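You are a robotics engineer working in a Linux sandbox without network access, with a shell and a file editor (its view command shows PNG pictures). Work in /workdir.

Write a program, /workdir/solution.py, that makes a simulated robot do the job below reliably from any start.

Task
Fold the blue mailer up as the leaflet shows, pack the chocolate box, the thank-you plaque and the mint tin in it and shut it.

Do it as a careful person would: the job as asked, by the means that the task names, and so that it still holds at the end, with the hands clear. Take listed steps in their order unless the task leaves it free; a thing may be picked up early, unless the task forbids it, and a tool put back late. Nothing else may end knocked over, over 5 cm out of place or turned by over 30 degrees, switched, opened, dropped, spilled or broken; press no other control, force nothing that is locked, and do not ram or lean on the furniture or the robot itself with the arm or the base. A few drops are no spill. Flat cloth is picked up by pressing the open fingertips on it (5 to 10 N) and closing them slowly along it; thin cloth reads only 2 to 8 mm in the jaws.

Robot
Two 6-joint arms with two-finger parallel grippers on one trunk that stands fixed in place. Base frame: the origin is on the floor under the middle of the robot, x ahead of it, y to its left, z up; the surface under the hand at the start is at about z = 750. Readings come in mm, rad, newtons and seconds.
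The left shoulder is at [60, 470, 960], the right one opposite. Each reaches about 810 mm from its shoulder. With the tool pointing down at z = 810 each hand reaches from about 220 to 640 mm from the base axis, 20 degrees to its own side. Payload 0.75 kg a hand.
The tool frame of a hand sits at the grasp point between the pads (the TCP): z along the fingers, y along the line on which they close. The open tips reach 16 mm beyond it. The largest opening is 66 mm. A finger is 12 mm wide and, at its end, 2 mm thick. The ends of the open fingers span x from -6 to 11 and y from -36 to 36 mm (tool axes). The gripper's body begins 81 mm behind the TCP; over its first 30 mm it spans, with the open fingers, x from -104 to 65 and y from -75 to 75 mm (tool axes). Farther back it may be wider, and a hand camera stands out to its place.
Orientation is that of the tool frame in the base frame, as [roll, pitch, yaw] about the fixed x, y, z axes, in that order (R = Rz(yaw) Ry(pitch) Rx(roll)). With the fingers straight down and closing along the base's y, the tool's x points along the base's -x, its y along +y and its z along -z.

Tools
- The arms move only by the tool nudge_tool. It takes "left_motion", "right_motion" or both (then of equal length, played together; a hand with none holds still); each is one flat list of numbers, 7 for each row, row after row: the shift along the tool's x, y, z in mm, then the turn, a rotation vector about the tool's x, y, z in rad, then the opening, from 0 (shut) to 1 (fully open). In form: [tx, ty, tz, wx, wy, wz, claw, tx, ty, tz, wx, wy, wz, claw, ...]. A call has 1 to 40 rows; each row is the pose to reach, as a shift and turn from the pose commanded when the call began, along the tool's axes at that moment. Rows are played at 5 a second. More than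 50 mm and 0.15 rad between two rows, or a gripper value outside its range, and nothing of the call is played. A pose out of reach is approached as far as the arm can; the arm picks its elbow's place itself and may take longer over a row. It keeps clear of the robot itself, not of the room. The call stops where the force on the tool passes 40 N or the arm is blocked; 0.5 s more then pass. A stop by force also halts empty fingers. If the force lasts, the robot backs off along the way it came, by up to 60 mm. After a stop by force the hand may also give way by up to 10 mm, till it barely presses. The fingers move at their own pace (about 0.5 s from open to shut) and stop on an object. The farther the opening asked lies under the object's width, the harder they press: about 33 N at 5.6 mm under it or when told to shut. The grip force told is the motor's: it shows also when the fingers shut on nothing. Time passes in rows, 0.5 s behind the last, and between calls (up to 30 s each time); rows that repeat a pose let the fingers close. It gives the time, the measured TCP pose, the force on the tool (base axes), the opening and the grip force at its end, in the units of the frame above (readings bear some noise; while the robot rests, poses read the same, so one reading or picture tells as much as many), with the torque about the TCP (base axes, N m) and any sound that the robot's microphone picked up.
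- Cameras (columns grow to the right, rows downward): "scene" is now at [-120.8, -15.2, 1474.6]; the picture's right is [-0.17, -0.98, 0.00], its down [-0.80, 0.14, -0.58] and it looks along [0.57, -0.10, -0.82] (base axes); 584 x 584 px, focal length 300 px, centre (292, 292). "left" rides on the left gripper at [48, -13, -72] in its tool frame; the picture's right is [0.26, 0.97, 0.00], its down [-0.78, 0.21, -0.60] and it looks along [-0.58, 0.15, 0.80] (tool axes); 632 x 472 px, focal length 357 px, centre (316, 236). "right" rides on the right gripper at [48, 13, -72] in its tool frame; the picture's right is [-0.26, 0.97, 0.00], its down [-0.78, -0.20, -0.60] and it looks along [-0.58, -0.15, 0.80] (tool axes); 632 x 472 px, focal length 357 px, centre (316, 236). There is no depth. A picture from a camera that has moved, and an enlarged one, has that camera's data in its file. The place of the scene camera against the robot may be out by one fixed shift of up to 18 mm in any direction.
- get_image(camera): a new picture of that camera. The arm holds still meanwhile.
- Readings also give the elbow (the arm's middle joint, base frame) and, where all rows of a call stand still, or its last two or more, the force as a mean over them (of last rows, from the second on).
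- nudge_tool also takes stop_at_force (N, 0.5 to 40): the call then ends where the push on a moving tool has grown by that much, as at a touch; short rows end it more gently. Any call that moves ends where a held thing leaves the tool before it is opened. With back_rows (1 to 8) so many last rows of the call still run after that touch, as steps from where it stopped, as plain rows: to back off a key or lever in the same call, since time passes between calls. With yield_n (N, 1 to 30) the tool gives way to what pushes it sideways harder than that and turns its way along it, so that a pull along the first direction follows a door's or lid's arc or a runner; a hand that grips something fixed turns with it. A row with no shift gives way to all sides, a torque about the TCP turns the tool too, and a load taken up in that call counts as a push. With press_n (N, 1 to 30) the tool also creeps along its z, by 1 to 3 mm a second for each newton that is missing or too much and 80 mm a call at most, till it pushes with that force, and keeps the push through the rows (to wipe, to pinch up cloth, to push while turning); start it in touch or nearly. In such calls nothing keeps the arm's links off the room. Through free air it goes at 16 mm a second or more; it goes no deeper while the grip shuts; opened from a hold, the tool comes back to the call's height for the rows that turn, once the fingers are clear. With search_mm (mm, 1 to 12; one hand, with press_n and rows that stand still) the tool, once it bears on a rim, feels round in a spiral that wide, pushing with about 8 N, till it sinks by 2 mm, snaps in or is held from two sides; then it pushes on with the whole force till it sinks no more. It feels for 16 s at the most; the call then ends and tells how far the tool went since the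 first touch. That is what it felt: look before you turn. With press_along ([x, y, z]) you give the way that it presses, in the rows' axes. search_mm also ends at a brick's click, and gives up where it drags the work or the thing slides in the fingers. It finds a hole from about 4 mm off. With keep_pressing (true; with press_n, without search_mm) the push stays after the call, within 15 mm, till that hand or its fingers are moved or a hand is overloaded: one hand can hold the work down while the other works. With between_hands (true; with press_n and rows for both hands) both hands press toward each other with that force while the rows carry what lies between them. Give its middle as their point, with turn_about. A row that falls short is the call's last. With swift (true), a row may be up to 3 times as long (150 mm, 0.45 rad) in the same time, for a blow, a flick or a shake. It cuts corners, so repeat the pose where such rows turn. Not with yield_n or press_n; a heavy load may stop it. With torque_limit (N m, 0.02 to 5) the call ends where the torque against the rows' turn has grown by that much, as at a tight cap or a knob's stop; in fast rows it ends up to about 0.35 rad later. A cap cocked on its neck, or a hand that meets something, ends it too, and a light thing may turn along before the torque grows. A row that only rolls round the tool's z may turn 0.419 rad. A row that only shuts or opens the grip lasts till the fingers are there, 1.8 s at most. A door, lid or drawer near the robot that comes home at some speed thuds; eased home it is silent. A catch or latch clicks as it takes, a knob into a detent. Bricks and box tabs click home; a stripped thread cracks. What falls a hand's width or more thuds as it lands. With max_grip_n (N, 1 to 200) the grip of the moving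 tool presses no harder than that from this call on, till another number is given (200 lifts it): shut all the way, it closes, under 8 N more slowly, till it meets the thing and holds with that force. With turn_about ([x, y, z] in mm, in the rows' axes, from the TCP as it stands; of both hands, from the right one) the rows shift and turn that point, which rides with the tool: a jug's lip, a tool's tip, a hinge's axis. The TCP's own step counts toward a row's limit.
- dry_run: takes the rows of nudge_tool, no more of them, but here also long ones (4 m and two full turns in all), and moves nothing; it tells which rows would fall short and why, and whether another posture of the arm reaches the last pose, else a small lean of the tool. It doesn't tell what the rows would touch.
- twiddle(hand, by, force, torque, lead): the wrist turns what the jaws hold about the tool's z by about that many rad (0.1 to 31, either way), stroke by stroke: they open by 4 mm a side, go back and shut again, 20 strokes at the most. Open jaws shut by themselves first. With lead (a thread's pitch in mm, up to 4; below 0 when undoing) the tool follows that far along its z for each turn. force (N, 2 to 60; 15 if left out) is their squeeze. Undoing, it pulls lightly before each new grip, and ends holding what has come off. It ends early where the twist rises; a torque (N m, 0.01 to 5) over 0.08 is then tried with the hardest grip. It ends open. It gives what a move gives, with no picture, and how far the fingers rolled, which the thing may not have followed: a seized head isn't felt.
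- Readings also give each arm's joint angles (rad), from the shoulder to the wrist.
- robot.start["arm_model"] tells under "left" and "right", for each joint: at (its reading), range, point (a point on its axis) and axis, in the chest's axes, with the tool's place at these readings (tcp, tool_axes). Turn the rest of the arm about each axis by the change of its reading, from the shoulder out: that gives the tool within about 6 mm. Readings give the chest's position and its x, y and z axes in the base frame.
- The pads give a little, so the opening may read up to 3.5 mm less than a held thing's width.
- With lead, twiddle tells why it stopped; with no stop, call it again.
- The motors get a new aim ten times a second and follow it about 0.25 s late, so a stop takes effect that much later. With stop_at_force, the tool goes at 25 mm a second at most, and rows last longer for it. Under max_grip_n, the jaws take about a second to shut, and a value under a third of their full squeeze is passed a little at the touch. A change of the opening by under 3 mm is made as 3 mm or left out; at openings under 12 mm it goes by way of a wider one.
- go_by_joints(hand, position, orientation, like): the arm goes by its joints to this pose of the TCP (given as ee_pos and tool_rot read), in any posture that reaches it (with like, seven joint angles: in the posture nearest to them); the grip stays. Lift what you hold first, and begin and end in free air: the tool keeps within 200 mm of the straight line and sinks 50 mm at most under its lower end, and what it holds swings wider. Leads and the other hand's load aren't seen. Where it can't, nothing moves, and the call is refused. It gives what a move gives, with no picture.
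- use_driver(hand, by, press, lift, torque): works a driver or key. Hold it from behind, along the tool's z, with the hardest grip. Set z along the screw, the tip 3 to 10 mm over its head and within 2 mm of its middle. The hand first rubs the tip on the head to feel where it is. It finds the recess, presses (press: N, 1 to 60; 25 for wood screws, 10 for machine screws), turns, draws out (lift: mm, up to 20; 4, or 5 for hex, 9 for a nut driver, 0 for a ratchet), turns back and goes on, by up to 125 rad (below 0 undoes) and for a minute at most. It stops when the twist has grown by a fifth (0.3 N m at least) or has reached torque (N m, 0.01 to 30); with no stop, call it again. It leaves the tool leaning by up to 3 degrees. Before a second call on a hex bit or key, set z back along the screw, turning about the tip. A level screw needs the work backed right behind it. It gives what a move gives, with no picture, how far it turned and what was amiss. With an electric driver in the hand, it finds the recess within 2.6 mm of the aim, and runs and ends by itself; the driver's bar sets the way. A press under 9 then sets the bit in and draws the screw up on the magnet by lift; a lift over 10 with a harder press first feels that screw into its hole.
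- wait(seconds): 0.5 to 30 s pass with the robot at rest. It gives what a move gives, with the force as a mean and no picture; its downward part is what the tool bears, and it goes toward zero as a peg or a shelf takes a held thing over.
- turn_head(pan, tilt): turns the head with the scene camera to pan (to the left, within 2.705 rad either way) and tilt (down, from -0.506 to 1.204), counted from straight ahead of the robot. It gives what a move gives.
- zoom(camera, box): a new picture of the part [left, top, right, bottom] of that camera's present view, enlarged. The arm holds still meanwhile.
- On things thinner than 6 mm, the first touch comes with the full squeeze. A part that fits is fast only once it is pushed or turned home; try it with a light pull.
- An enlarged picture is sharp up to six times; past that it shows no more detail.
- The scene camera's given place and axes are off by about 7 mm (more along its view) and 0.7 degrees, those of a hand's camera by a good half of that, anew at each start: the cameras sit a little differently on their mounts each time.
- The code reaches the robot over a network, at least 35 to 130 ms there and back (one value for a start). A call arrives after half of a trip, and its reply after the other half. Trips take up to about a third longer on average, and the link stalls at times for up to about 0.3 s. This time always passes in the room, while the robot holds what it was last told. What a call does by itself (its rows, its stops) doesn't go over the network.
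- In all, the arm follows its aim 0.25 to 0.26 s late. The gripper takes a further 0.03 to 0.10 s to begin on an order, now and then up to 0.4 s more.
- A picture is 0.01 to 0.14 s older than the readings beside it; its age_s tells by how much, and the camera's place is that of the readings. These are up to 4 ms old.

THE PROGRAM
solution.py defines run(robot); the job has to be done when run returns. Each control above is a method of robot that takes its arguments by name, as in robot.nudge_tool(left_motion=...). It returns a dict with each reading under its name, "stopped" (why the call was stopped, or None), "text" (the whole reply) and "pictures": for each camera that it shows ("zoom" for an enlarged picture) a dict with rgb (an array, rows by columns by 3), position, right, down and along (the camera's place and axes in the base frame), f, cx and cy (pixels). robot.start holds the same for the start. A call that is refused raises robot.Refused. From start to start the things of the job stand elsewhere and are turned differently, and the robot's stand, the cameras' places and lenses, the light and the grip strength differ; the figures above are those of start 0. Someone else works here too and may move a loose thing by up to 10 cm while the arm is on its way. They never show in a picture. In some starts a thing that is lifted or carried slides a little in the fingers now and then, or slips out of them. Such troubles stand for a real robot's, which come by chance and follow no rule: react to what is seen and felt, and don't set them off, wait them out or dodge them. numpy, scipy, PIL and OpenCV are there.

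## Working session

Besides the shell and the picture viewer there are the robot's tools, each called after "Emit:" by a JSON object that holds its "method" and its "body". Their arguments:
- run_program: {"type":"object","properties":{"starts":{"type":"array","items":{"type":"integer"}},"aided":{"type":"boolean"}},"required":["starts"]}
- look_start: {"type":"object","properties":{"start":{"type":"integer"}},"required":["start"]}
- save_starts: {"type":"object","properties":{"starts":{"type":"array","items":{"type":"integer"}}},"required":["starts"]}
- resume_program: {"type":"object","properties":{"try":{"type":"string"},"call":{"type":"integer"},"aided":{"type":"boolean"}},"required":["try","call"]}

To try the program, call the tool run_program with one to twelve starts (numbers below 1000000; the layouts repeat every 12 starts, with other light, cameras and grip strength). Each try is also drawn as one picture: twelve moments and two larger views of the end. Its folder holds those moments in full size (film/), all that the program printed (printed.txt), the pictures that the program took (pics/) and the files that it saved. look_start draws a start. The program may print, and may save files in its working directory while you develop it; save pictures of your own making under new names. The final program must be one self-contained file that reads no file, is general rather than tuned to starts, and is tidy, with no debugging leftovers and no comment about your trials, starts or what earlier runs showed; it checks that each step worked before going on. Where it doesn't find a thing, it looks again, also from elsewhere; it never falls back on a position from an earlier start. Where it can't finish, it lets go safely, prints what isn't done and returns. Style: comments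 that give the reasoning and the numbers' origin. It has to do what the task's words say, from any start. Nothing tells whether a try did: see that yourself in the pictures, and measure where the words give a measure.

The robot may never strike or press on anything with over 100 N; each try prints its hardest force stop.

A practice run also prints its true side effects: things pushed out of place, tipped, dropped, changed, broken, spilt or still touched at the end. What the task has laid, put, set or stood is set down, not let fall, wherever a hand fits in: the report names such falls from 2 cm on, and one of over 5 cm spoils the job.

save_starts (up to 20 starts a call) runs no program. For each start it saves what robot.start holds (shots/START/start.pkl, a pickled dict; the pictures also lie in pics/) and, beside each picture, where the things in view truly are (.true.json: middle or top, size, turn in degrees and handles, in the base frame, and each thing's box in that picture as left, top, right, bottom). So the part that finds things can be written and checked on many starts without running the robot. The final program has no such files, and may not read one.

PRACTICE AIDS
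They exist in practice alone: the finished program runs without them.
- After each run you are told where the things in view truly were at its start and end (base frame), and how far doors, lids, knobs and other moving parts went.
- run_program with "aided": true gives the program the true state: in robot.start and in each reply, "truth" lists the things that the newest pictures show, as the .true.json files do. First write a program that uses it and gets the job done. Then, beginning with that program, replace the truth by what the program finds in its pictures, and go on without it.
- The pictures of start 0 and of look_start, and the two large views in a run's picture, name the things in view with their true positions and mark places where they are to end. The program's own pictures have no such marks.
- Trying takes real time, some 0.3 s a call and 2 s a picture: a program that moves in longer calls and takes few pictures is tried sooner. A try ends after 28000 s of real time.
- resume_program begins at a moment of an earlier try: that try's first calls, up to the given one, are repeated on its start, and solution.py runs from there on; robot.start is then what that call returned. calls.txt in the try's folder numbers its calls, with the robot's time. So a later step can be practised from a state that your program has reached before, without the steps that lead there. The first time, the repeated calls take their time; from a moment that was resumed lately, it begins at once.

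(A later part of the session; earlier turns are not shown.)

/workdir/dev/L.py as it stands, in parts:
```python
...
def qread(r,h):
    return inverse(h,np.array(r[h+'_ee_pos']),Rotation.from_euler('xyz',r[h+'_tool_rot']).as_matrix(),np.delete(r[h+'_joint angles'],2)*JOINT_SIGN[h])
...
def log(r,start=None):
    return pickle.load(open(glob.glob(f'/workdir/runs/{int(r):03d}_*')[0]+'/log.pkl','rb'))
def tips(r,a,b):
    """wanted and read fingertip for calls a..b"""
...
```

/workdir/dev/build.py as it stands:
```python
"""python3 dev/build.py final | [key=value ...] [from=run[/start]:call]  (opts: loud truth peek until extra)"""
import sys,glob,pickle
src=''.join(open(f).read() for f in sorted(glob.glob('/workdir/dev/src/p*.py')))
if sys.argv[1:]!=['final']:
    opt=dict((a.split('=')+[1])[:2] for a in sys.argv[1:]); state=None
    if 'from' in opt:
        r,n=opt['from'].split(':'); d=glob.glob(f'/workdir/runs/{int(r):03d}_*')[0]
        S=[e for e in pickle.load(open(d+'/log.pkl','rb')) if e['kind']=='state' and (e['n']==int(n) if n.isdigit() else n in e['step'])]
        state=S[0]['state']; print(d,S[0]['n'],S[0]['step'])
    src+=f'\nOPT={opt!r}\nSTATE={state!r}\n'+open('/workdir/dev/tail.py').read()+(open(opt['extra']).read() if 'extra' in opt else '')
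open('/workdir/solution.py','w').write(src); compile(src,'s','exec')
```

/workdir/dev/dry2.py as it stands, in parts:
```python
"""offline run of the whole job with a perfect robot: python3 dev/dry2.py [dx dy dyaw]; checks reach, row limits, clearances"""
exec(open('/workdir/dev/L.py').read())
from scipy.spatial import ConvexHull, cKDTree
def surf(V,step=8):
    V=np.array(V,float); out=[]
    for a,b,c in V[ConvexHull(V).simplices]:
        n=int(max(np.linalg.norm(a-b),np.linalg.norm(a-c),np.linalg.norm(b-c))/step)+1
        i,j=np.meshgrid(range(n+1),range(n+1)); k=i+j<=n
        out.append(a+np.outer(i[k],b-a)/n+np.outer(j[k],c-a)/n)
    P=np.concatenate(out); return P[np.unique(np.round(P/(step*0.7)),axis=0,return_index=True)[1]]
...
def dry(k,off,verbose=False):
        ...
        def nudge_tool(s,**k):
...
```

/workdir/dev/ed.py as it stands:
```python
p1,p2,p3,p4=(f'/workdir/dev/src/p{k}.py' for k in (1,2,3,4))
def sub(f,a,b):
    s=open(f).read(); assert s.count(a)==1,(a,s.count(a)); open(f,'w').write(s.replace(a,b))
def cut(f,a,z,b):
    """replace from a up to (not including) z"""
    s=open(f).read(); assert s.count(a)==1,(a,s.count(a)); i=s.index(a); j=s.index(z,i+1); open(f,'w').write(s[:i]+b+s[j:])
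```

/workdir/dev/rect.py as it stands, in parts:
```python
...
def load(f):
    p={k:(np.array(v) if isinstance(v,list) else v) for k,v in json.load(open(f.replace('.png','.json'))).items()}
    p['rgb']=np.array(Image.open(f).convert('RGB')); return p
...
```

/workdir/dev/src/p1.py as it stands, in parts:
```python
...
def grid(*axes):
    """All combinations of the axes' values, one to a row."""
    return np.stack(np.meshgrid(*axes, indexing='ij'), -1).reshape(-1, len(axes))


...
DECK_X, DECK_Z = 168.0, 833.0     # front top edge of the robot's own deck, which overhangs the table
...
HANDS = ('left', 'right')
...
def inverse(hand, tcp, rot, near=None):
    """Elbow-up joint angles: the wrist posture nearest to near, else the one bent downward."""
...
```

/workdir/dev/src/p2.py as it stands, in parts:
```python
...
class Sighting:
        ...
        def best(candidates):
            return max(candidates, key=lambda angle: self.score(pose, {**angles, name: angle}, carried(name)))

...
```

```bash
cd /workdir && python3 - <<'E'
exec(open('dev/ed.py').read())
sub('/workdir/dev/L.py',"    return pickle.load(open(glob.glob(f'/workdir/runs/{int(r):03d}_*')[0]+'/log.pkl','rb'))",
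"    r,_,k=str(r).partition('/')\n    return pickle.load(open(glob.glob(f'/workdir/runs/{int(r):03d}_start{k or \"*\"}')[0]+'/log.pkl','rb'))")
sub('/workdir/dev/build.py',"""r,n=opt['from'].split(':'); d=glob.glob(f'/workdir/runs/{int(r):03d}_*')[0]""","""r,n=opt['from'].split(':'); r,_,k=r.partition('/'); d=glob.glob(f'/workdir/runs/{int(r):03d}_start{k or "*"}')[0]""")
E
python3 - <<'E'
exec(open('/workdir/dev/L.py').read())
tips('70/1',135,163)
L=log('70/1')
for e in L:
    if 'arms' in e and 146<=e['n']<=162: print(e['n'],e['kind'],np.degrees(e['arms']['right'][0]).round(),np.degrees(qread(e['r'],'right')).round(), e['servo']['right'][2][0].round(), {k:str(v)[:200] for k,v in e['r'].items() if 'reach' in k})
print([e for e in L if e['kind']=='survey'][-1]['values'].round(1))
E
```

```text
135 l [-43.  35.  45.] miss [-1.8  1.6 -4.2] [0.5 0.2 0. ] F [0. 0. 0.] w 0 0.0
135 r [ 147. -222.   50.] miss [ 1.4 -3.2  2. ] [-0.1 -0.1 -0.1] F [0. 0. 0.] w 66 66.0
136 r [ 149. -148.   10.] miss [ 1.8 -2.   0.6] [-0.4 -0.3 -0.3] F [0. 0. 0.] w 66 66.0
137 l [-43.  35.  19.] miss [-3.1  1.  -2.7] [ 0.5  0.4 -0.5] F [0. 0. 0.] w 0 0.0
138 l [-43.  35.   3.] miss [-2.4  0.5  0.4] [-0.4  0.8  0.7] F [  0.   0. -11.] w 0 0.0
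139 r [ 33. -74.  95.] miss [-5.9  0.9 -0.4] [-0.6 -0.3  1.4] F [-2.  0. -1.] w 66 66.0
140 r [ 33. -74.  95.] miss [-4.   2.   7.5] [ 0.1 -1.   1.6] F [-2.  0. -1.] w 0 3.1
141 r [ -0. -74.  76.] miss [-0.4  0.7  3.9] [-0.2 -3.1  1.9] F [-1.  0. -5.] w 0 2.4
142 r [ -8. -74.  65.] miss [4.2 0.3 8.9] [-0.3 -4.8  2. ] F [ 0.  0. -9.] w 0 2.2
143 r [-11. -74.  61.] miss [1.6 0.2 1.8] [-0.9 -3.5  1.9] F [  0.   0. -10.] w 0 2.2
144 r [-13. -74.  57.] miss [ 2.2 -0.1  1.7] [-1.1 -3.3  1.8] F [  0.   0. -11.] w 0 2.2
145 r [-14. -74.  54.] miss [4.  0.  4.4] [-1.1 -3.7  1.7] F [  0.   0. -12.] w 0 2.1
146 l [-43.  35.   3.] miss [ 0.6 -0.8  0.4] [-0.7  0.7  0.9] F [  0.   0. -11.] w 0 0.0
146 r [-14. -74.  54.] miss [ 3.5 -0.5  4. ] [-0.9 -3.6  1.5] F [  0.   0. -12.] w 0 2.1
147 r [ 70. -74.  95.] miss [-4.4  2.   8.2] [-0.  -2.7  2.8] F [0. 0. 0.] w 0 2.9
148 r [ 100. -230.  130.] miss [-33.9 157.7 -25.6] [ 0.2 -3.5  3.3] F [0. 0. 0.] w 66 13.7
149 l [-50. 120.  70.] miss [ 1.7 -1.1  0.1] [-0.3 -0.1  0.1] F [0. 0. 0.] w 0 0.0
151 l [-10. 110.  45.] miss [-1.1  1.  -3.3] [ 0.4  0.2 -0.2] F [0. 0. 0.] w 0 0.0
152 r [-120. -130.   90.] miss [-42.4 138.6 -54.9] [-0.4 -3.3  3.2] F [0. 0. 0.] w 66 66.0
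153 l [34. 84. 30.] miss [-0.3  3.1 -5. ] [0.5 0.6 0.4] F [0. 0. 0.] w 0 0.0
154 l [33. 84. 19.] miss [ 2.6  2.2 -2.7] [ 0.1 -0.   0.1] F [0. 0. 0.] w 0 0.0
155 l [33. 84.  3.] miss [ 0.9  4.4 -0. ] [ 0.9 -0.5 -0.7] F [  0.   0. -11.] w 0 0.0
156 r [-139.   60.   14.] miss [-36.9  55.7  -0.3] [-0.1 -3.6  4.1] F [0. 0. 0.] w 66 66.0
157 r [-130.   60.    1.] miss [-48.6  20.4   8.8] [ 2.  -0.6  0.3] F [ 6.  0. -2.] w 66 66.0
158 r [-104.   60.   58.] miss [-50.   12.6  -1.9] [ 0.  -1.1  2.8] F [ 6.  0. -2.] w 66 66.0
159 r [-5. 60. 33.] miss [-177.2   23.7   29.1] [-18.9   1.2   3.5] F [ 3.  0. -5.] w 23 65.7
160 l [33. 84.  3.] miss [4.4 3.4 0.3] [ 0.7 -1.2 -0.7] F [  0.   0. -11.] w 0 0.0
160 r [-5. 60. 33.] miss [-177.3   23.4   29.4] [-18.9   1.2   3.5] F [ 3.  0. -5.] w 23 65.8
161 r [ -20. -200.  130.] miss [-268.4  308.4  -19.9] [-16.2   3.5   7.1] F [0. 0. 0.] w 66 65.5
162 l [-20. 200. 130.] miss [-1.   1.   1.1] [-0.1  0.2  0.3] F [0. 0. 0.] w 0 0.0
146 wait [  31.   37.  115.  102.   55. -156.] [  31.   36.  114.  101.   54. -158.] [ 356. -110.  792.] {}
147 nudge_tool [  26.   40.   96.   87.   56. -100.] [  26.   39.   96.   85.   57. -102.] [458. -96. 861.] {}
148 nudge_tool [  5.  34.  98.  72.  72. -99.] [  26.   39.   96.   85.   58. -103.] [ 494. -252.  894.] {'right hand out of reach, approached as far as the arm can': "row 1 (row 1: the arm can't take that pose from this posture; short by 0.0 mm and 0.087 rad)"}
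149 nudge_tool [  5.  34.  98.  72.  72. -99.] [  26.   39.   96.   85.   58. -102.] [ 494. -252.  894.] {}Traceback (most recent call last):
  File "<stdin>", line 5, in <module>
  File "<string>", line 5, in qread
KeyError: 'right_ee_pos'
```

View /workdir/runs/070_start1/film.png

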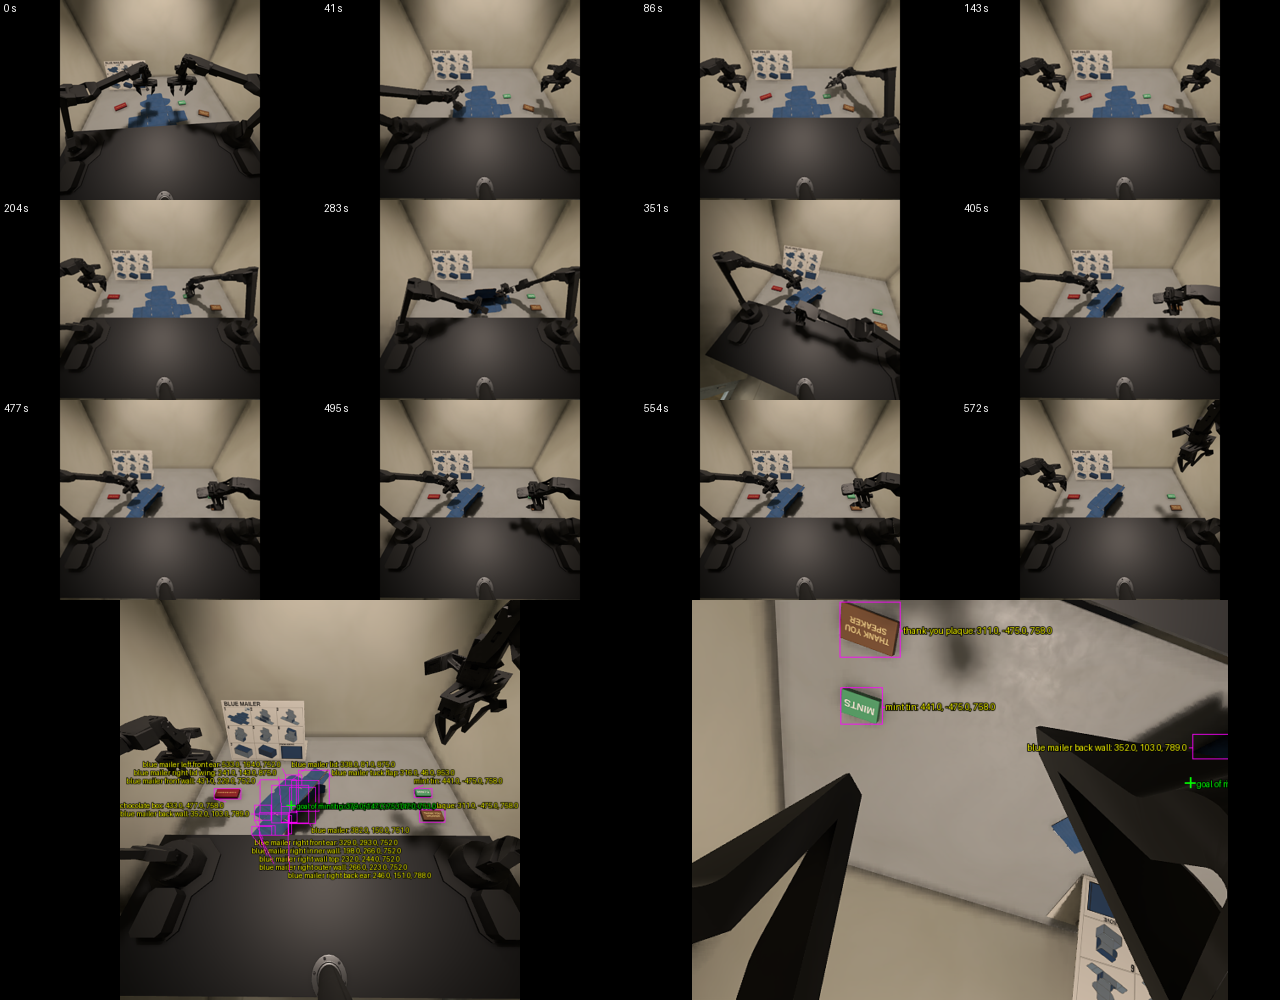

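```bash
cd /workdir && grep -E "^ *(146|147|148|149)\b" runs/070_start1/calls.txt | cut -c1-420; python3 - <<'E'
exec(open('/workdir/dev/L.py').read())
for r,a,b in (('70/1',146,149),('70/4',137,144)):
    L=log(r)
    for e in L:
        if 'arms' in e and a<=e['n']<=b and e['kind']!='zoom':
            h='right' if r=='70/1' else 'left'
            P,R,w=e['servo'][h][2]
            print(e['n'],e['kind'],np.degrees(inverse(h,P,R,e['arms'][h][0])).round(),np.degrees(qread(e['r'],h)).round(), P.round(),e['r'][h+'_ee_pos'],e['r']['time_s'], {k[:10]:str(v)[:200] for k,v in e['r'].items() if 'reach' in k}, e['r'][h+'_contact_force'])
    print([e for e in L if e['kind']=='survey'][-1]['values'].round(1))
E
```

```text
146 296.2 s wait
147 298.9 s nudge_tool
148 300.5 s nudge_tool
149 302.1 s nudge_tool
146 wait [  31.   38.  116.   99.   52. -157.] [  31.   36.  114.  101.   54. -158.] [ 356. -110.  792.] [371.1, -100.6, 815.9] 296.2 {} [6.5, 6.1, 22.3]
147 nudge_tool [  26.   39.   95.   87.   57. -100.] [  26.   39.   96.   85.   57. -102.] [458. -96. 861.] [450.0, -95.3, 861.1] 298.9 {} [-8.4, -10.3, 15.9]
148 nudge_tool [  5.  34.  97.  72.  72. -99.] [  26.   39.   96.   85.   58. -103.] [ 494. -252.  894.] [450.3, -95.6, 861.9] 300.5 {'right hand': "row 1 (row 1: the arm can't take that pose from this posture; short by 0.0 mm and 0.087 rad)"} [-1.4, -1.7, 0.5]
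149 nudge_tool [  5.  34.  97.  72.  72. -99.] [  26.   39.   96.   85.   58. -102.] [ 494. -252.  894.] [450.3, -95.7, 861.9] 302.1 {} [-1.5, -1.4, 1.0]
[ -0.1   0.1  -0.2   1.2   1.2  -1.4  -0.7  -4.3  -1.5  -0.8  -2.4  10.4  -0.4  -0.   -0.5  -0.3  -0.    0.3   0.7   0.1   0.2   0.2  -0.7   0.7   4.6  -1.4  -3.9  -0.2   0.    0.4 -20.9   8.2  12.1
  -0.8  -0.3  -0.3]
137 nudge_tool [-68.  32. 104.  69.  21.   2.] [-68.  33. 105.  69.  21.   2.] [321.   6. 812.] [319.1, 12.4, 804.0] 264.4 {} [-2.5, 6.2, 3.1]
138 nudge_tool [-68.  36. 104.  77.  19.  -8.] [-68.  36. 105.  78.  19.  -8.] [319.   5. 785.] [317.3, 10.8, 779.7] 265.2 {} [-2.6, 3.5, 3.7]
139 nudge_tool [-68.  40. 104.  81.  18. -13.] [-68.  38. 104.  80.  19. -11.] [313.  14. 753.] [316.7, 11.9, 767.8] 266.3 {'left hand ': "row 3 (row 3: the arm would meet the robot's body; short by 10.0 mm and 0.017 rad)"} [-4.2, 9.0, 17.3]
140 nudge_tool [-68.  40. 104.  80.  18. -13.] [-68.  38. 104.  80.  19. -12.] [311.  16. 748.] [316.7, 11.8, 767.8] 267.1 {'left hand ': "row 1 (row 1: the arm would meet the robot's body; short by 5.0 mm and 0.017 rad)"} [-3.3, 9.2, 16.4]
141 nudge_tool [-68.  40. 105.  80.  18. -13.] [-68.  38. 104.  80.  19. -12.] [310.  18. 745.] [316.8, 11.7, 767.8] 267.8 {'left hand ': "row 1 (row 1: the arm would meet the robot's body; short by 4.0 mm and 0.017 rad)"} [-3.6, 9.5, 17.0]
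142 nudge_tool [-68.  40. 105.  79.  18. -13.] [-68.  38. 104.  80.  19. -12.] [309.  20. 742.] [316.8, 11.6, 767.8] 268.6 {'left hand ': "row 1 (row 1: the arm would meet the robot's body; short by 4.0 mm and 0.017 rad)"} [-4.9, 8.6, 15.6]
143 nudge_tool [-68.  40. 105.  79.  18. -13.] [-68.  38. 104.  78.  19. -10.] [309.  20. 742.] [316.1, 9.8, 769.1] 275.6 {} [-5.3, 9.7, 18.3]
144 nudge_tool [-68.  40. 105.  79.  18. -13.] [-68.  38. 104.  79.  19. -10.] [309.  20. 742.] [316.9, 9.5, 769.7] 277.2 {} [-3.3, 7.1, 17.4]
[ 1.3 -0.2 -0.1 -4.5  0.2 -0.1  0.7  1.4  0.1  2.9  4.3  2.1  0.2  0.1 -0.5 -0.7 -0.2  0.2  2.6 -0.6  3.5 -1.4 -3.1 -0.8 -5.8  1.8  7.3  0.3 -0.1  0.3 -6.7  1.3  5.5  0.1 -0.2 -0.5]
```

```bash
cd /workdir && cat > /tmp/c.py <<'E'
src=open('/workdir/dev/dry2.py').read().split('def dry(')[0]; exec(src)
parts=dict(plate=surf(grid((-19,19),(-75,75),(-72,-97))),body=surf(grid((-32,32),(-36,36),(-97,-215))),motor=surf(grid((-108,-65),(-22,22),(-135,-93))))
for r in ('70/0','70/1','70/4','70/5','62'):
    L=log(r); out=[]; step=''; best={}
    for e in L:
        if e['kind']=='state': step=e['step']
        if e.get('kind')=='nudge_tool' and 'servo' in e and not (r=='70/1' and e['n']>148):
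            for h in HANDS:
                t=e['servo'][h][2]
                if t is None: continue
                d={k:np.hypot(np.maximum((C:=V@t[1].T+t[0])[:,0]-DECK_X,0),np.maximum(C[:,2]-DECK_Z,0)).min().round() for k,V in parts.items()}
                fl=any('reach' in k and h in k for k in e['r'])
                m=min(d.values())
                if m<45 and (m<best.get((step,h,fl),[99])[0]): best[step,h,fl]=(m,e['n'],{k:int(v) for k,v in d.items()})
    for k,v in best.items(): print(r,k,v[1:])
E
python3 /tmp/c.py; python3 dev/dry2.py 3 0 0 0 | head -12
```

```text
70/0 ('stand up the back wall', 'left', False) (141, {'plate': 41, 'body': 42, 'motor': 20})
70/0 ('stand up the front wall', 'right', False) (156, {'plate': 19, 'body': 63, 'motor': 75})
70/0 ('fold in the left front ear', 'left', False) (184, {'plate': 36, 'body': 75, 'motor': 102})
70/0 ('fold in the right front ear', 'right', False) (213, {'plate': 29, 'body': 69, 'motor': 96})
70/1 ('stand up the back wall', 'left', False) (138, {'plate': 44, 'body': 44, 'motor': 22})
70/4 ('stand up the back wall', 'left', False) (143, {'plate': 36, 'body': 29, 'motor': 0})
70/4 ('stand up the back wall', 'left', True) (142, {'plate': 36, 'body': 29, 'motor': 0})
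70/4 ('stand up the front wall', 'right', False) (163, {'plate': 15, 'body': 59, 'motor': 69})
70/4 ('fold in the left front ear', 'left', False) (207, {'plate': 18, 'body': 60, 'motor': 86})
70/4 ('fold in the right front ear', 'right', False) (236, {'plate': 32, 'body': 71, 'motor': 93})
70/5 ('stand up the back wall', 'left', False) (144, {'plate': 50, 'body': 46, 'motor': 26})
70/5 ('stand up the front wall', 'right', False) (162, {'plate': 14, 'body': 58, 'motor': 80})
70/5 ('fold in the left front ear', 'left', False) (191, {'plate': 29, 'body': 68, 'motor': 98})
70/5 ('fold in the right front ear', 'right', False) (220, {'plate': 31, 'body': 70, 'motor': 103})
3 [0. 0. 0.] undone [] 350 calls 3381.0 rows 104 pics
calibrate                          dq 7 span 596 limit 14 hands 131 deck 79 ymax 506 swing 62
move the chocolate box out of the  dq 5 span 436 limit 40 hands 693 deck 196 ymax 587 swing 115
move the thank-you plaque out of t dq 6 span 361 limit 38 hands 570 deck 76 ymax 587 swing 114
move the mint tin out of the way   dq 4 span 495 limit 31 hands 675 deck 196 ymax 587 swing 115
lift the right wing                dq 11 span 579 limit 11 hands 62 deck 68 ymax 496 swing 39
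stand up the back wall             dq 10 span 529 limit 16 hands 103 deck 17 ymax 478 swing 38
stand up the front wall            dq 9 span 535 limit 24 hands 24 deck 15 ymax 462 swing 15
fold in the left front ear         dq 8 span 547 limit 16 hands 54 deck 30 ymax 405 swing 62
fold in the left back ear          dq 8 span 479 limit 18 hands 39 deck 66 ymax 385
fold in the right front ear        dq 11 span 579 limit 7 hands 50 deck 27 ymax 445 swing 24
fold in the right back ear         dq 8 span 466 limit 19 hands 39 deck 66 ymax 425
```

```bash
cd /workdir && cat > solution.py <<'E'
def run(robot):
    def show(r): print(' | '.join(l for l in r['text'].split('\n') if not l.startswith('left') and any(w in l for w in ('reach','row','right_ee','right_tool','right_width','stop','posture')))[:500])
    show(robot.start)
    show(robot.dry_run(right_motion=[0,0,0,0,0,0,0.2, 0,0,0,0,0,0,0.4]))
    show(robot.dry_run(right_motion=[0,0,-1,0,0,0,0.2, 0,0,-30,0,0,0,0.4]))
    show(robot.nudge_tool(right_motion=[0,0,0,0,0,0,0.2, 0,0,0,0,0,0,0.4, 0,0,0,0,0,0,0.6]))
    show(robot.nudge_tool(right_motion=[0,0,0,0,0,0,0.6, 0,0,-20,0,0,0,0.6]))
E
```

```text
(no output)
```

Emit:
{"method": "resume_program", "body": {"try": "070_start1", "call": 147}}

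```text
start 1: the program ran to its end; ended at 302 s after 4 calls; force stops 0; side effects: gift box is still touched; picture: runs/071_start1/film.png
truly, at the start (base frame, mm): blue mailer middle [282.0, 7.0, 751.0], turned -85.0 degrees; chocolate box middle [434.0, 357.0, 758.0], turned -63.0 degrees; blue mailer inside top [286.0, 7.0, 753.0], turned -85.0 degrees; thank-you plaque middle [306.0, -408.0, 758.0], turned -112.0 degrees; mint tin middle [441.0, -239.0, 758.0], turned -85.0 degrees; blue mailer left back ear middle [364.0, 135.0, 751.0], turned to 0.0 degrees (shut 90.0, open 0.0); blue mailer back wall middle [376.0, 15.0, 751.0], turned to -0.0 degrees (shut 90.0, open 0.0); blue mailer left outer wall middle [270.0, 143.0, 751.0], turned to -0.0 degrees (shut 90.0, open 0.0); blue mailer left lid wing middle [457.0, 138.0, 751.0], turned to 0.0 degrees (shut 90.0, open 0.0); blue mailer left wall top middle [267.0, 183.0, 751.0], turned to 0.0 degrees (shut 90.0, open 0.0); blue mailer lid middle [468.0, 23.0, 751.0], turned to -0.0 degrees (shut 90.0, open 0.0); blue mailer left inner wall middle [263.0, 223.0, 751.0], turned to 0.0 degrees (shut 90.0, open 0.0); blue mailer front wall middle [189.0, -1.0, 751.0], turned to -0.0 degrees (shut 90.0, open 0.0); blue mailer right back ear middle [385.0, -105.0, 751.0], turned to 0.0 degrees (shut 90.0, open 0.0); blue mailer right outer wall middle [294.0, -128.0, 751.0], turned to -0.0 degrees (shut 90.0, open 0.0); blue mailer right wall top middle [297.0, -169.0, 751.0], turned to 0.0 degrees (shut 90.0, open 0.0)
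truly, at the end (base frame, mm): blue mailer middle [401.0, -10.0, 751.0], turned -91.0 degrees; chocolate box middle [433.0, 477.0, 758.0], turned -90.0 degrees; blue mailer inside top [405.0, -10.0, 753.0], turned -91.0 degrees; thank-you plaque middle [311.0, -475.0, 758.0], turned -91.0 degrees; mint tin middle [441.0, -475.0, 758.0], turned -90.0 degrees; blue mailer right lid wing middle [477.0, -127.0, 875.0], turned to 7.8 degrees (shut 90.0, open 0.0); blue mailer front wall middle [307.0, -8.0, 752.0], turned to 0.9 degrees (shut 90.0, open 0.0); blue mailer right back ear middle [471.0, -125.0, 788.0], turned to -44.8 degrees (shut 90.0, open 0.0); blue mailer left front ear middle [311.0, 112.0, 752.0], turned to 0.1 degrees (shut 90.0, open 0.0); blue mailer lid middle [483.0, -12.0, 873.0], turned to -34.5 degrees (shut 90.0, open 0.0); blue mailer left outer wall middle [404.0, 126.0, 752.0], turned to 0.0 degrees (shut 90.0, open 0.0); blue mailer back wall middle [456.0, -11.0, 789.0], turned to 92.7 degrees (shut 90.0, open 0.0); blue mailer right outer wall middle [398.0, -146.0, 752.0], turned to 0.1 degrees (shut 90.0, open 0.0); blue mailer right wall top middle [397.0, -187.0, 752.0], turned to -0.0 degrees (shut 90.0, open 0.0); blue mailer left wall top middle [405.0, 167.0, 752.0], turned to -0.0 degrees (shut 90.0, open 0.0); blue mailer left back ear middle [476.0, 101.0, 788.0], turned to -44.8 degrees (shut 90.0, open 0.0)
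truly, parts that move: blue mailer left back ear turns from 90 (shut) to 0 (open) degrees: 0 at the start, -78.8 to 0.2 on the way, -44.8 at the end; blue mailer back wall turns from 90 (shut) to 0 (open) degrees: -0 at the start, -0.1 to 161.8 on the way, 92.7 at the end; blue mailer left outer wall turns from 90 (shut) to 0 (open) degrees: -0 at the start, -0 to 0.7 on the way, 0 at the end; blue mailer left lid wing turns from 90 (shut) to 0 (open) degrees: 0 at the start, 0 to 0.3 on the way, 0.3 at the end; blue mailer left wall top turns from 90 (shut) to 0 (open) degrees: 0 at the start, 0 to 0 on the way, -0 at the end; blue mailer lid turns from 90 (shut) to 0 (open) degrees: -0 at the start, -60.5 to 3 on the way, -34.5 at the end; blue mailer left inner wall turns from 90 (shut) to 0 (open) degrees: 0 at the start, 0 to 0 on the way, -0 at the end; blue mailer front wall turns from 90 (shut) to 0 (open) degrees: -0 at the start, -0 to 1.3 on the way, 0.9 at the end
right_ee_pos: [450.1, -95.3, 861.1] | right_tool_rot: [2.396, 0.942, -2.347] | right_width: 2.9
every row is in reach
every row is in reach
right_ee_pos: [450.4, -95.7, 861.9] | right_tool_rot: [2.407, 0.955, -2.33] | right_width: 13.7 | right hand out of reach, approached as far as the arm can: row 1 (row 1: the arm can't take that pose from this posture; short by 0.0 mm and 0.087 rad)
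right_ee_pos: [458.5, -116.1, 859.4] | right_tool_rot: [2.408, 0.951, -2.337] | right_width: 39.6
```

```bash
cd /workdir && cat dev/lidsim.py | cut -c1-220; ls dev dev/*/ | tr '\n' ' '
```

```text
import numpy as np
D=np.pi/180; H=57.5+76.3j
def geo(e,th):
    a=-np.cos(e*D)+1j*np.sin(e*D); b=-np.cos((th-e)*D)-1j*np.sin((th-e)*D); return a,b,H+107*a
def way(e,th,c,d,Fu=0,Fz=0,offr=0,offf=0):
    a,b,K=geo(e,th); f=K+d*b+(1.4+offf)*(-1j*b); r=K-c*a+(1.4+offr)*(-1j*a)
    return [f.real+6*Fu,f.imag+2.1*Fz,np.degrees(np.angle(-(f-r))*-1),abs(f-r)]
def scen(n,seed=0,rest=(80,112),trest=(55,67),err=5):
    g=np.random.default_rng(seed); U=lambda a,b:g.uniform(a,b,n)
    return dict(du=U(-err,err),dz=U(-err,err),dw=U(-1.5,1.5),dg=U(-2,2),mu=U(.2,1),er=U(*rest),tr=U(*trest),kl=238*U(.8,1.2),kt=224*U(.85,1.15),W=U(1.3,3),gap=U(-3,3),ddz=U(-2,2))
def sim(P,S,Fb,steps=420,trace=False):
    """P: (pop,way,4) front finger u,z, tilt of the finger line (front up), gap; Fb: (pop,way) backstop force"""
    pop,nw,_=P.shape; n=len(S['mu']); T=lambda x:np.tile(x,pop).astype(np.float32); s={k:T(v) for k,v in S.items()}
    P=np.repeat(np.concatenate([P,Fb[...,None]],2),n,0).astype(np.float32); N=pop*n; Z=lambda:np.zeros(N,np.float32)
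    e=s['er'].copy(); th=s['tr'].copy(); ep=e.copy(); tp=th.copy(); ve,vt,vb,xb,fb=Z(),Z(),Z(),Z(),Z(); p=(P[:,0,0]+s['du']+1j*(P[:,0,1]+s['dz'])).astype(np.complex64); vp=p*0
    ft=[Z(),Z()]; dt=.5; kc=3.; margin=Z()+30; deep=Z()+200; wall=Z()+30; dmax=Z(); tipf=Z()-99; tipb=Z()-99; slide=Z(); Fmax=Z(); out=[]; D_=np.float32(D)
    for k in range(nw-1):
      for i in range(steps):
        c=P[:,k]+(P[:,k+1]-P[:,k])*np.float32(i/steps); line=np.exp(-1j*(c[:,2]+s['dg'])*D_)*(c[:,3]+s['dw'])
        if i==0 and k==0: pl=line
        a=-np.exp(-1j*e*D_); b=-np.exp(1j*(th-e)*D_); Hh=np.complex64(H)+xb; K=Hh+107*a; Me=Z(); Mt=Z(); Fs=p*0; Mb=Z()
        for j,(q,vq) in enumerate(((p,vp),(p+line,vp+(line-pl)/dt))):
            r=q-K; on=(r*np.conj(a+b)).real>0; ax=np.where(on,b,a); l=r*np.conj(ax); pen=1.4+.8+l.imag
            Fn=np.where((pen>0)&(pen<7)&(l.real<68.5),kc*pen,0).astype(np.float32)
            vc=vb-1j*(q-Hh)*(ve/107)+np.where(on,1j*r*(vt/45),0)
            ft[j]=np.clip(ft[j]+.6*kc*dt*((vq-vc)*np.conj(ax)).real,-s['mu']*Fn,s['mu']*Fn); F=ax*(ft[j]+1j*Fn)
            Me-=(np.conj(q-Hh)*F).imag; mt=np.where(on,(np.conj(r)*F).imag,0); Mt+=mt; Fs+=F; Mb+=(np.conj(q-xb)*F).imag
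            if j==0: d=l.real; dmax=np.maximum(dmax,np.where(on&(Fn>.3),d,0)); Ff=Fn
        pl=line
        yl=(.45*np.maximum(123-e,0)+6); ep=np.minimum(ep,e+yl); Ml=s['kl']*(ep-e)*D_
        Mk=s['kt']*(th-tp)*D_+np.maximum(th-114,0)*60
        back=np.maximum(c[:,4]+.17*(xb-s['gap']),0)*(xb>np.minimum(s['gap'],s['gap']-c[:,4]/.17)); Nn=.45*np.maximum(s['W']-Fs.imag,0); fb=np.clip(fb+2*vb*dt,-Nn,Nn)
        ve+=dt*((Me+Ml)/107-.12*ve)/2; vt+=dt*((Mt-Mk)/45-.15*vt)/2; vb+=dt*(Fs.real-fb-back-.3*vb)/3
        dp=c[:,0]+s['du']+1j*(c[:,1]+s['dz']+s['ddz']*(k+i/steps)/(nw-1))-p; vp+=dt*(dp.real/6+1j*dp.imag/2.1-Fs-.4*vp)/3
        e+=dt*ve/107/D_; th+=dt*vt/45/D_; xb+=dt*vb; p+=dt*vp
        if i%6==0:
            tip=K+68.5*b-xb; margin=np.where((tip.imag<77)&(deep>69),np.minimum(margin,tip.real+53.7),margin); deep=np.minimum(deep,tip.imag)
            wall=np.minimum(wall,p.imag-76); tipf=np.maximum(tipf,Mb+58*Fs.imag-58*s['W']+37*back); tipb=np.maximum(tipb,-Mb+58*Fs.imag-58*s['W']-37*back); slide=np.maximum(slide,np.abs(xb)); Fmax=np.maximum(Fmax,Ff)
        if trace and i%(steps//2)==steps//2-1: out.append(np.c_[e,th,d,p.real,p.imag,xb,Ff,Fn])
    R=dict(margin=margin,deep=tip.imag,wall=wall,dmax=dmax,tipf=tipf,tipb=tipb,slide=slide,F=Fmax,e=e)
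    return ({k:v.reshape(pop,n) for k,v in R.items()},np.array(out))
def ok(R): return (R['margin']>0)&(R['margin']<29)&(R['deep']<70)&(R['wall']>2)&(R['dmax']<67)
def rep(R): print('ok',ok(R).mean().round(3),{k:np.percentile(v,[3,50,97]).round().astype(int).tolist() for k,v in R.items()})
def old():
    P=[]
    for e,th,w,F in ((125,60,0,0),(100,68,20,2),(88,70,40,2),(78,72,60,2),(65,76,60,2),(58,84,60,2.5),(52,98,60,3),(47,112,56,3.5),(40,114,58,3.5),(32,113,63,3.5)):
        a,b,K=geo(e,th); n=-1j*b; f=K+36*b+1.4*n; P.append([f.real-6*F*n.real,f.imag-2.1*F*n.imag,0,w])
    return np.array([P]),np.array([[0,0,0,0,1,1.5,2.5,3,3,2.]])
if __name__=='__main__':
    np.set_printoptions(suppress=True,linewidth=200); import time; t=time.time()
    P,Fb=old(); S=scen(400); R,tr=sim(P,S,Fb,trace=True); rep(R); print(time.time()-t)
    o=ok(R)[0]
    for k in S: print(k,o[S[k]<np.median(S[k])].mean().round(2),o[S[k]>np.median(S[k])].mean().round(2),end='; ')
    i=np.argmin(np.abs(S['er']-84)/5+np.abs(S['dz']+3)+np.abs(S['du'])/2+np.abs(S['mu']-.6)*5); print({k:v[i].round(1) for k,v in S.items()}); print(tr[5::2,i].round(1))
dev: L.py base0.py build.py cal2.pkl col.py dry.py dry2.py ed.py forces.py geom.py jerr.py kin.py lib.py lidopt.py lidsim.py mk.py mont.py mot0.py mot1.py rect.py sag.py src tail.py tips.py vis0.py work.pkl  dev/src/: p1.py p2.py p3.py p4.py 
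```

```bash
cd /workdir && python3 - <<'E'
exec(open('/workdir/dev/L.py').read())
show('70/0',330,364)
L=log('70/0'); s=[s for s in L if s['kind']=='survey' and s['n']==364][0]; print({k:round(v) for k,v in s['angles'].items()})
E
sed -n '/^class Edges/,/^def thing/p' dev/src/p2.py | head -150
```

```text
{'base': 0, 'front wall': 91, 'back wall': 84, 'lid': -21, 'tuck flap': 60, 'left back ear': 118, 'left front ear': 94, 'left wing': 97, 'left outer wall': 94, 'left wall top': 90, 'left inner wall': 67, 'right back ear': 115, 'right front ear': 95, 'right wing': 114, 'right outer wall': 85, 'right wall top': 90, 'right inner wall': 71}
class Edges:
    """Where the rims of the panels should show in a view, and where the blue really ends near them.

    A rim shows against the table, or, where it is cut, by the brown flutes of its cut face.
    """

    def __init__(self, view, frames, reach, names=PANELS, against_table=False):
        parts = []
        for name in names:
            (rot, origin), panel = frames[name], PANELS[name]
            lift = MID * np.sign((view.eye - origin) @ rot[:, 2])
            local, count = panel.rim + [0, 0, lift], len(panel.rim)
            parts.append((np.full(count, name, object), local, local @ rot.T + origin, panel.outward @ rot.T,
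                          np.tile(rot[:, 2], (count, 1)), panel.cut))
        owner, local, points, outward, normal, cut = map(np.concatenate, zip(*parts))
        rays = unit(points - view.eye)
        squareness = np.abs((rays * normal).sum(1))
        cut_face = -(rays * outward).sum(1) * CARD
        hidden, backed = view.unseen(points), np.zeros(len(points), bool)
        for name, frame in frames.items():
            depth, gap = self._pierce(view.eye, points, name, frame)
            hidden |= (owner != name) & (gap < 1.5) & (depth < 0.998)
            backed |= (owner != name) & (self._pierce(view.eye, points + 3 * outward, name, frame)[1] < 0.5)
        pixels = view.project(points)
        margin = np.minimum(pixels, np.array(view.blue.shape[::-1]) - pixels).min(1)
        use = ~hidden & (squareness > 0.15) & (margin > 6) & ((points - view.eye) @ view.axes[:, 2] > 20)
        use &= ~backed if against_table else ~backed | (cut & (cut_face > 1.2))
        pixels, points, outward = pixels[use], points[use], outward[use]
        along = unit(view.project(points + np.cross(outward, normal[use])) - pixels)
        across = along[:, ::-1] * [1, -1]
        across *= np.sign(((view.project(points + outward) - pixels) * across).sum(1))[:, None]
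        offset, found = self._search(view, pixels, across, reach, against_table)
        self.expected = owner[use]
        self.owner, self.local, self.points = self.expected[found], local[use][found], points[found]
        self.seen, self.across = (pixels + across * offset[:, None])[found], across[found]
        self.offset, self.view = offset[found], view

    @staticmethod
    def _pierce(eye, points, name, frame):
        """Where the rays to the points meet a panel: as a share of their length, and how far they miss it."""
        rot, origin = frame
        start, rays = (eye - origin) @ rot, (points - eye) @ rot
        steep = np.where(np.abs(rays[:, 2]) < 1e-6, 1e-6, rays[:, 2])
        depth = -start[2] / steep
        slant = np.minimum(MID * np.hypot(rays[:, 0], rays[:, 1]) / np.abs(steep), 30)
        return depth, PANELS[name].outside(start + rays * depth[:, None]) - slant

    @staticmethod
    def _search(view, pixels, across, reach, against_table):
        """The steepest fall of the blue within reach pixels of each point, to a part of a pixel."""
        steps = np.arange(-reach - 5, reach + 5.01, 0.5)
        lines = pixels[:, None] + across[:, None] * steps[None, :, None]
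        blue, chroma = view.sample(view.blue, lines), view.sample(view.chroma, lines)

        def ahead(values, shift):
            return values[:, 10 + shift:len(steps) - 10 + shift]

        good = ahead(blue, -5) - np.minimum(ahead(blue, 3), ahead(blue, 6)) > 0.5
        if against_table:     # the table is redder than the card; the black fingers are not
            red = view.sample(view.rgb[..., 0], lines)
            good &= ahead(red, 10) > np.maximum(1.3 * ahead(red, -5), 30)
        fall = (ahead(chroma, -1) - ahead(chroma, 1)) / (np.abs(ahead(chroma, -5)) + 10)
        merit = np.where(good, fall, 0) * (1 - 0.4 * np.abs(steps[10:-10]) / reach)
        rows, best = np.arange(len(pixels)), merit.argmax(1)
        window = np.clip(best[:, None] + np.arange(-3, 4), 0, fall.shape[1] - 1)
        weight = np.maximum((ahead(chroma, -1) - ahead(chroma, 1))[rows[:, None], window], 1e-3)**2
        return (steps[10:-10][window] * weight).sum(1) / weight.sum(1), merit[rows, best] > 0.08

    def misfit(self, frames=None, camera=None):
        """Pixels by which the found edges miss the rims, for other folds or another camera."""
        points = self.points
        if frames:
            points = points.copy()
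            for name in set(self.owner):
                mine = self.owner == name
                points[mine] = self.local[mine] @ frames[name][0].T + frames[name][1]
        return ((self.view.project(points, camera) - self.seen) * self.across).sum(1)

    def support(self, names=PANELS):
        """How many rim points of these panels were found, and how many should have been."""
        return tuple(sum(name in names for name in owners) for owners in (self.owner, self.expected))


def robust_fit(misfit, spread, scale, start=None):
    """Least squares in which errors well over scale count for little.

    spread is how far each unknown is expected to lie from 0.
    """
    spread = np.array(spread, float)
    x = np.zeros(len(spread)) if start is None else start
    for _ in range(8):
        errors = misfit(x) / scale
        slopes = np.array([(misfit(x + step) / scale - errors) * 1e3 for step in np.diag(spread * 1e-3)])
        weighted = slopes / (1 + errors**2)
        step = np.linalg.solve(weighted @ slopes.T + np.eye(len(x)), -weighted @ errors - x / spread)
        x = x + step * spread
        if np.abs(step).max() < 0.002:
            break
    return x


class Sighting:
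    """Finds the mailer's pose and fold angles in a view from the scene camera."""

    def __init__(self, view, near):
        self.view, self.scale = view, view.pixels_per_mm(placed(near)[1])
        # The votes are counted in cells of about 1.5 mm; what is hidden abstains.
        self.cell = max(1, round(1.5 * self.scale))
        rows, columns = (np.arange(n // self.cell) for n in view.blue.shape)
        pixels = (grid(rows, columns)[:, ::-1] + 0.5) * self.cell
        vote = np.where(view.unseen(view.on_level(pixels, TABLE)), 0, view.sample(view.vote, pixels))
        self.vote = (vote.reshape(len(rows), -1) * (self.cell / self.scale)**2).astype(np.float32)

    def silhouette(self, frames):
        mask = np.zeros(self.vote.shape, np.uint8)
        for name, (rot, origin) in frames.items():
            corners = self.view.project(PANELS[name].outline @ rot.T[:2] + origin) / self.cell - 0.5
            cv2.fillConvexPoly(mask, np.round(16 * corners).astype(np.int32), 1, shift=4)
        return mask

    def score(self, pose, angles, names=PANELS):
        """High where the silhouette covers the blue and no more, and the named panels' rims lie on edges."""
        frames, reach = panel_frames(pose, angles), 2.5 * self.scale
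        edges = Edges(self.view, frames, reach, names)
        return ((self.vote * self.silhouette(frames)).sum() / 15
                + (1.5 - 0.5 * np.abs(edges.offset) / reach).sum() - 0.5 * len(edges.expected))

    def search(self, pose, angles, span, turn):
        """The pose within span mm and turn degrees at which the silhouette fits best."""
        for span, turn in ((span, turn), (span / 4, turn / 4)):
            margin = int(span * self.scale / self.cell) + 1
            vote, best = np.pad(self.vote, margin), []
            for yaw in pose[2] + np.linspace(-turn, turn, 13):
                mask = self.silhouette(panel_frames((*pose[:2], yaw), angles)).astype(np.float32)
                _, score, _, corner = cv2.minMaxLoc(cv2.matchTemplate(vote, mask, cv2.TM_CCORR))
                best.append((score, corner, yaw))
            _, corner, yaw = max(best)
            pixel = self.view.project(placed(pose)[1]) + (np.array(corner) - margin) * self.cell
            pose = np.r_[self.view.on_level(pixel[None], TABLE)[0, :2], yaw]
        return pose

    def scan(self, pose, angles, name, low, high):
        """The best angle for one fold."""
        def best(candidates):
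            return max(candidates, key=lambda angle: self.score(pose, {**angles, name: angle}, carried(name)))

        return best(best(np.arange(low, high + 0.1, 3)) + np.array([0, -1, 1, -2, 2]))

    def fit(self, pose, angles, free, reaches=(8, 4, 2.5)):
        """Refines the pose and the free fold angles on the edges within reaches (mm) of the rims."""
```

View /tmp/m.png

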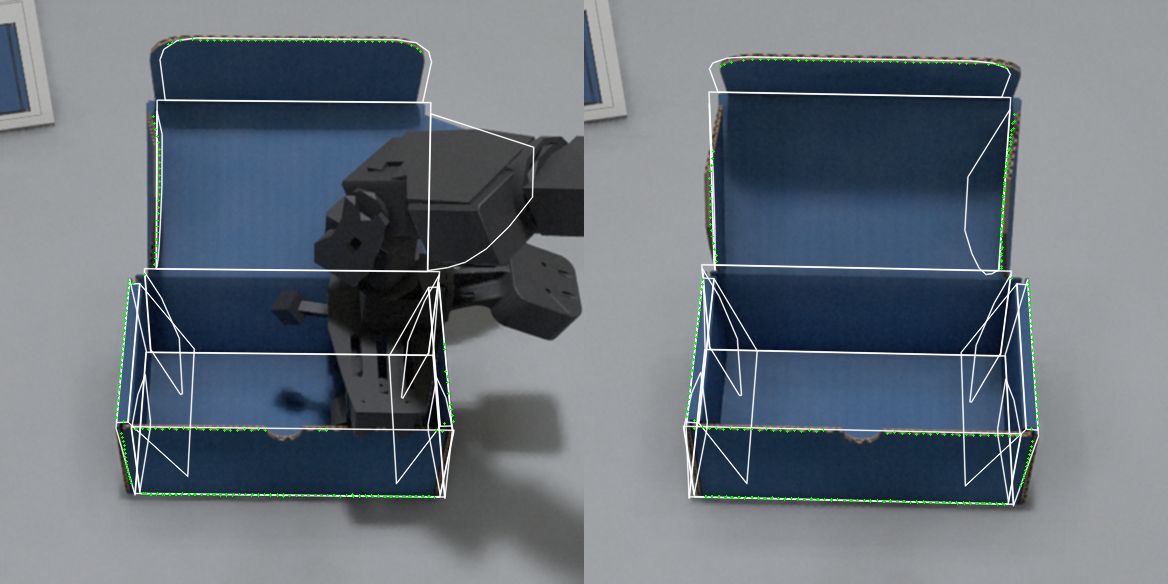

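```bash
cd /workdir && sed -n '/def fit(self, pose, angles, free/,/^class Calibration/p' dev/src/p2.py | head -120
```

```text
    def fit(self, pose, angles, free, reaches=(8, 4, 2.5)):
        """Refines the pose and the free fold angles on the edges within reaches (mm) of the rims."""
        def changed(x):
            return pose + x[:3], {**angles, **{name: angles[name] + d for name, d in zip(free, x[3:])}}

        for reach in reaches:
            edges = Edges(self.view, panel_frames(pose, angles), reach * self.scale)
            pose, angles = changed(robust_fit(lambda x: edges.misfit(panel_frames(*changed(x))),
                                              [20, 20, 10] + [2] * len(free), reach * self.scale / 3))
        return pose, angles

    def measure(self, pose, angles, doubts):
        """Score, pose and angles, from a guess and the range of each fold that is in doubt."""
        angles = dict(angles)
        for span, turn in ((160, 48), (12, 4)):
            pose = self.search(pose, angles, span, turn)
            pose, _ = self.fit(pose, angles, [], (8, 4))
            for name, (low, high) in doubts.items():
                angles[name] = self.scan(pose, angles, name, low, high)
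        pose, angles = self.fit(pose, angles, [name for name in angles if abs(angles[name]) > 5 or name in doubts])
        return self.score(pose, angles), pose, angles

    def agreement(self, pose, angles, reach):
        """The share of the silhouette in view that is blue, and of its rims that show within reach mm."""
        frames = panel_frames(pose, angles)
        vote = self.vote[(self.silhouette(frames) > 0) & (self.vote != 0)]
        found, expected = Edges(self.view, frames, reach * self.scale).support()
        return (vote > 0).sum() / max(len(vote), 1), found / max(expected, 40)


def carried(name):
    """A panel and those that hang on it."""
    return [name] + [below for child, panel in PANELS.items() if panel.parent == name for below in carried(child)]


def table_colour(view):
    """The grey table's colour, which carries the light's and the camera's cast."""
    spots = grid(np.arange(240, 560, 10), np.arange(-480, 480, 10), [TABLE])
    pixels = view.project(spots[~view.unseen(spots)])
    colours = np.stack([view.sample(view.rgb[..., k], pixels) for k in range(3)], 1)
    return np.median(colours[(colours[:, 0] > 0.7 * colours[:, 2]) & (colours.sum(1) > 150)], axis=0)


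def thing_outline(view, name, grey):
    """The convex outline, in pixels, of the largest patch of a thing's colour over the table, or None."""
    logs = np.log(view.rgb / grey + 0.01)
    tint = np.stack([logs[..., 0] - logs[..., 1], logs[..., 1] - logs[..., 2]], -1)
    mask = np.linalg.norm(tint - TINTS[name], axis=-1) < 0.45 * np.linalg.norm(TINTS[name])
    # Thin fringes and the flutes' brown go; the gaps that the lettering leaves are closed.
    size = int(5 * view.pixels_per_mm(np.array([400, 0, TABLE]))) | 1
    mask = cv2.morphologyEx((mask & (view.rgb.max(2) > 15)).astype(np.uint8), cv2.MORPH_CLOSE, np.ones((3, 3)))
    mask = cv2.morphologyEx(mask, cv2.MORPH_OPEN, cv2.getStructuringElement(cv2.MORPH_ELLIPSE, (size, size)))
    best = None
    for contour in cv2.findContours(mask, cv2.RETR_EXTERNAL, cv2.CHAIN_APPROX_NONE)[0]:
        spot = view.on_level(contour[:, 0].mean(0, keepdims=True), TABLE + 15)[0]
        area = cv2.contourArea(contour) / view.pixels_per_mm(spot)**2
        if 150 < spot[0] < 750 and abs(spot[1]) < 620 and 400 < area < 12000 and (best is None or area > best[0]):
            best = area, cv2.convexHull(contour)[:, 0] + 0.5


def fit_thing(view, name, outline, floor=0):
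    """The pose of a thing that lies flat at height floor, and by how many mm its outline misses."""
    size = np.array(THINGS[name], float)
    corners = grid([-0.5, 0.5], [-0.5, 0.5], [0, 1]) * size + [0, 0, floor]
    ways = np.array([rz(a)[:2, 0] for a in range(0, 360, 5)])
    extent = (outline @ ways.T).max(0)
    middle = view.on_level(outline.mean(0, keepdims=True), TABLE + floor + size[2] / 2)[0]
    scale = view.pixels_per_mm(middle)

    def misfit(pose):
        rot, origin = placed(pose)
        errors = ((view.project(corners @ rot.T + origin) @ ways.T).max(0) - extent) / scale
        return errors - np.clip(errors.mean(), 0, 1 + 1.5 / scale)     # blur takes a little off all round

    guesses = [np.r_[middle[:2], yaw] for yaw in range(0, 180, 30)]
    pose = min((guess + robust_fit(lambda x: misfit(guess + x), [50, 50, 50], 6) for guess in guesses),
               key=lambda pose: misfit(pose).std())
    return pose, np.sqrt(np.mean(misfit(pose)**2))


# ---------------------------------------------------------------------------------- calibration

class Calibration:
```

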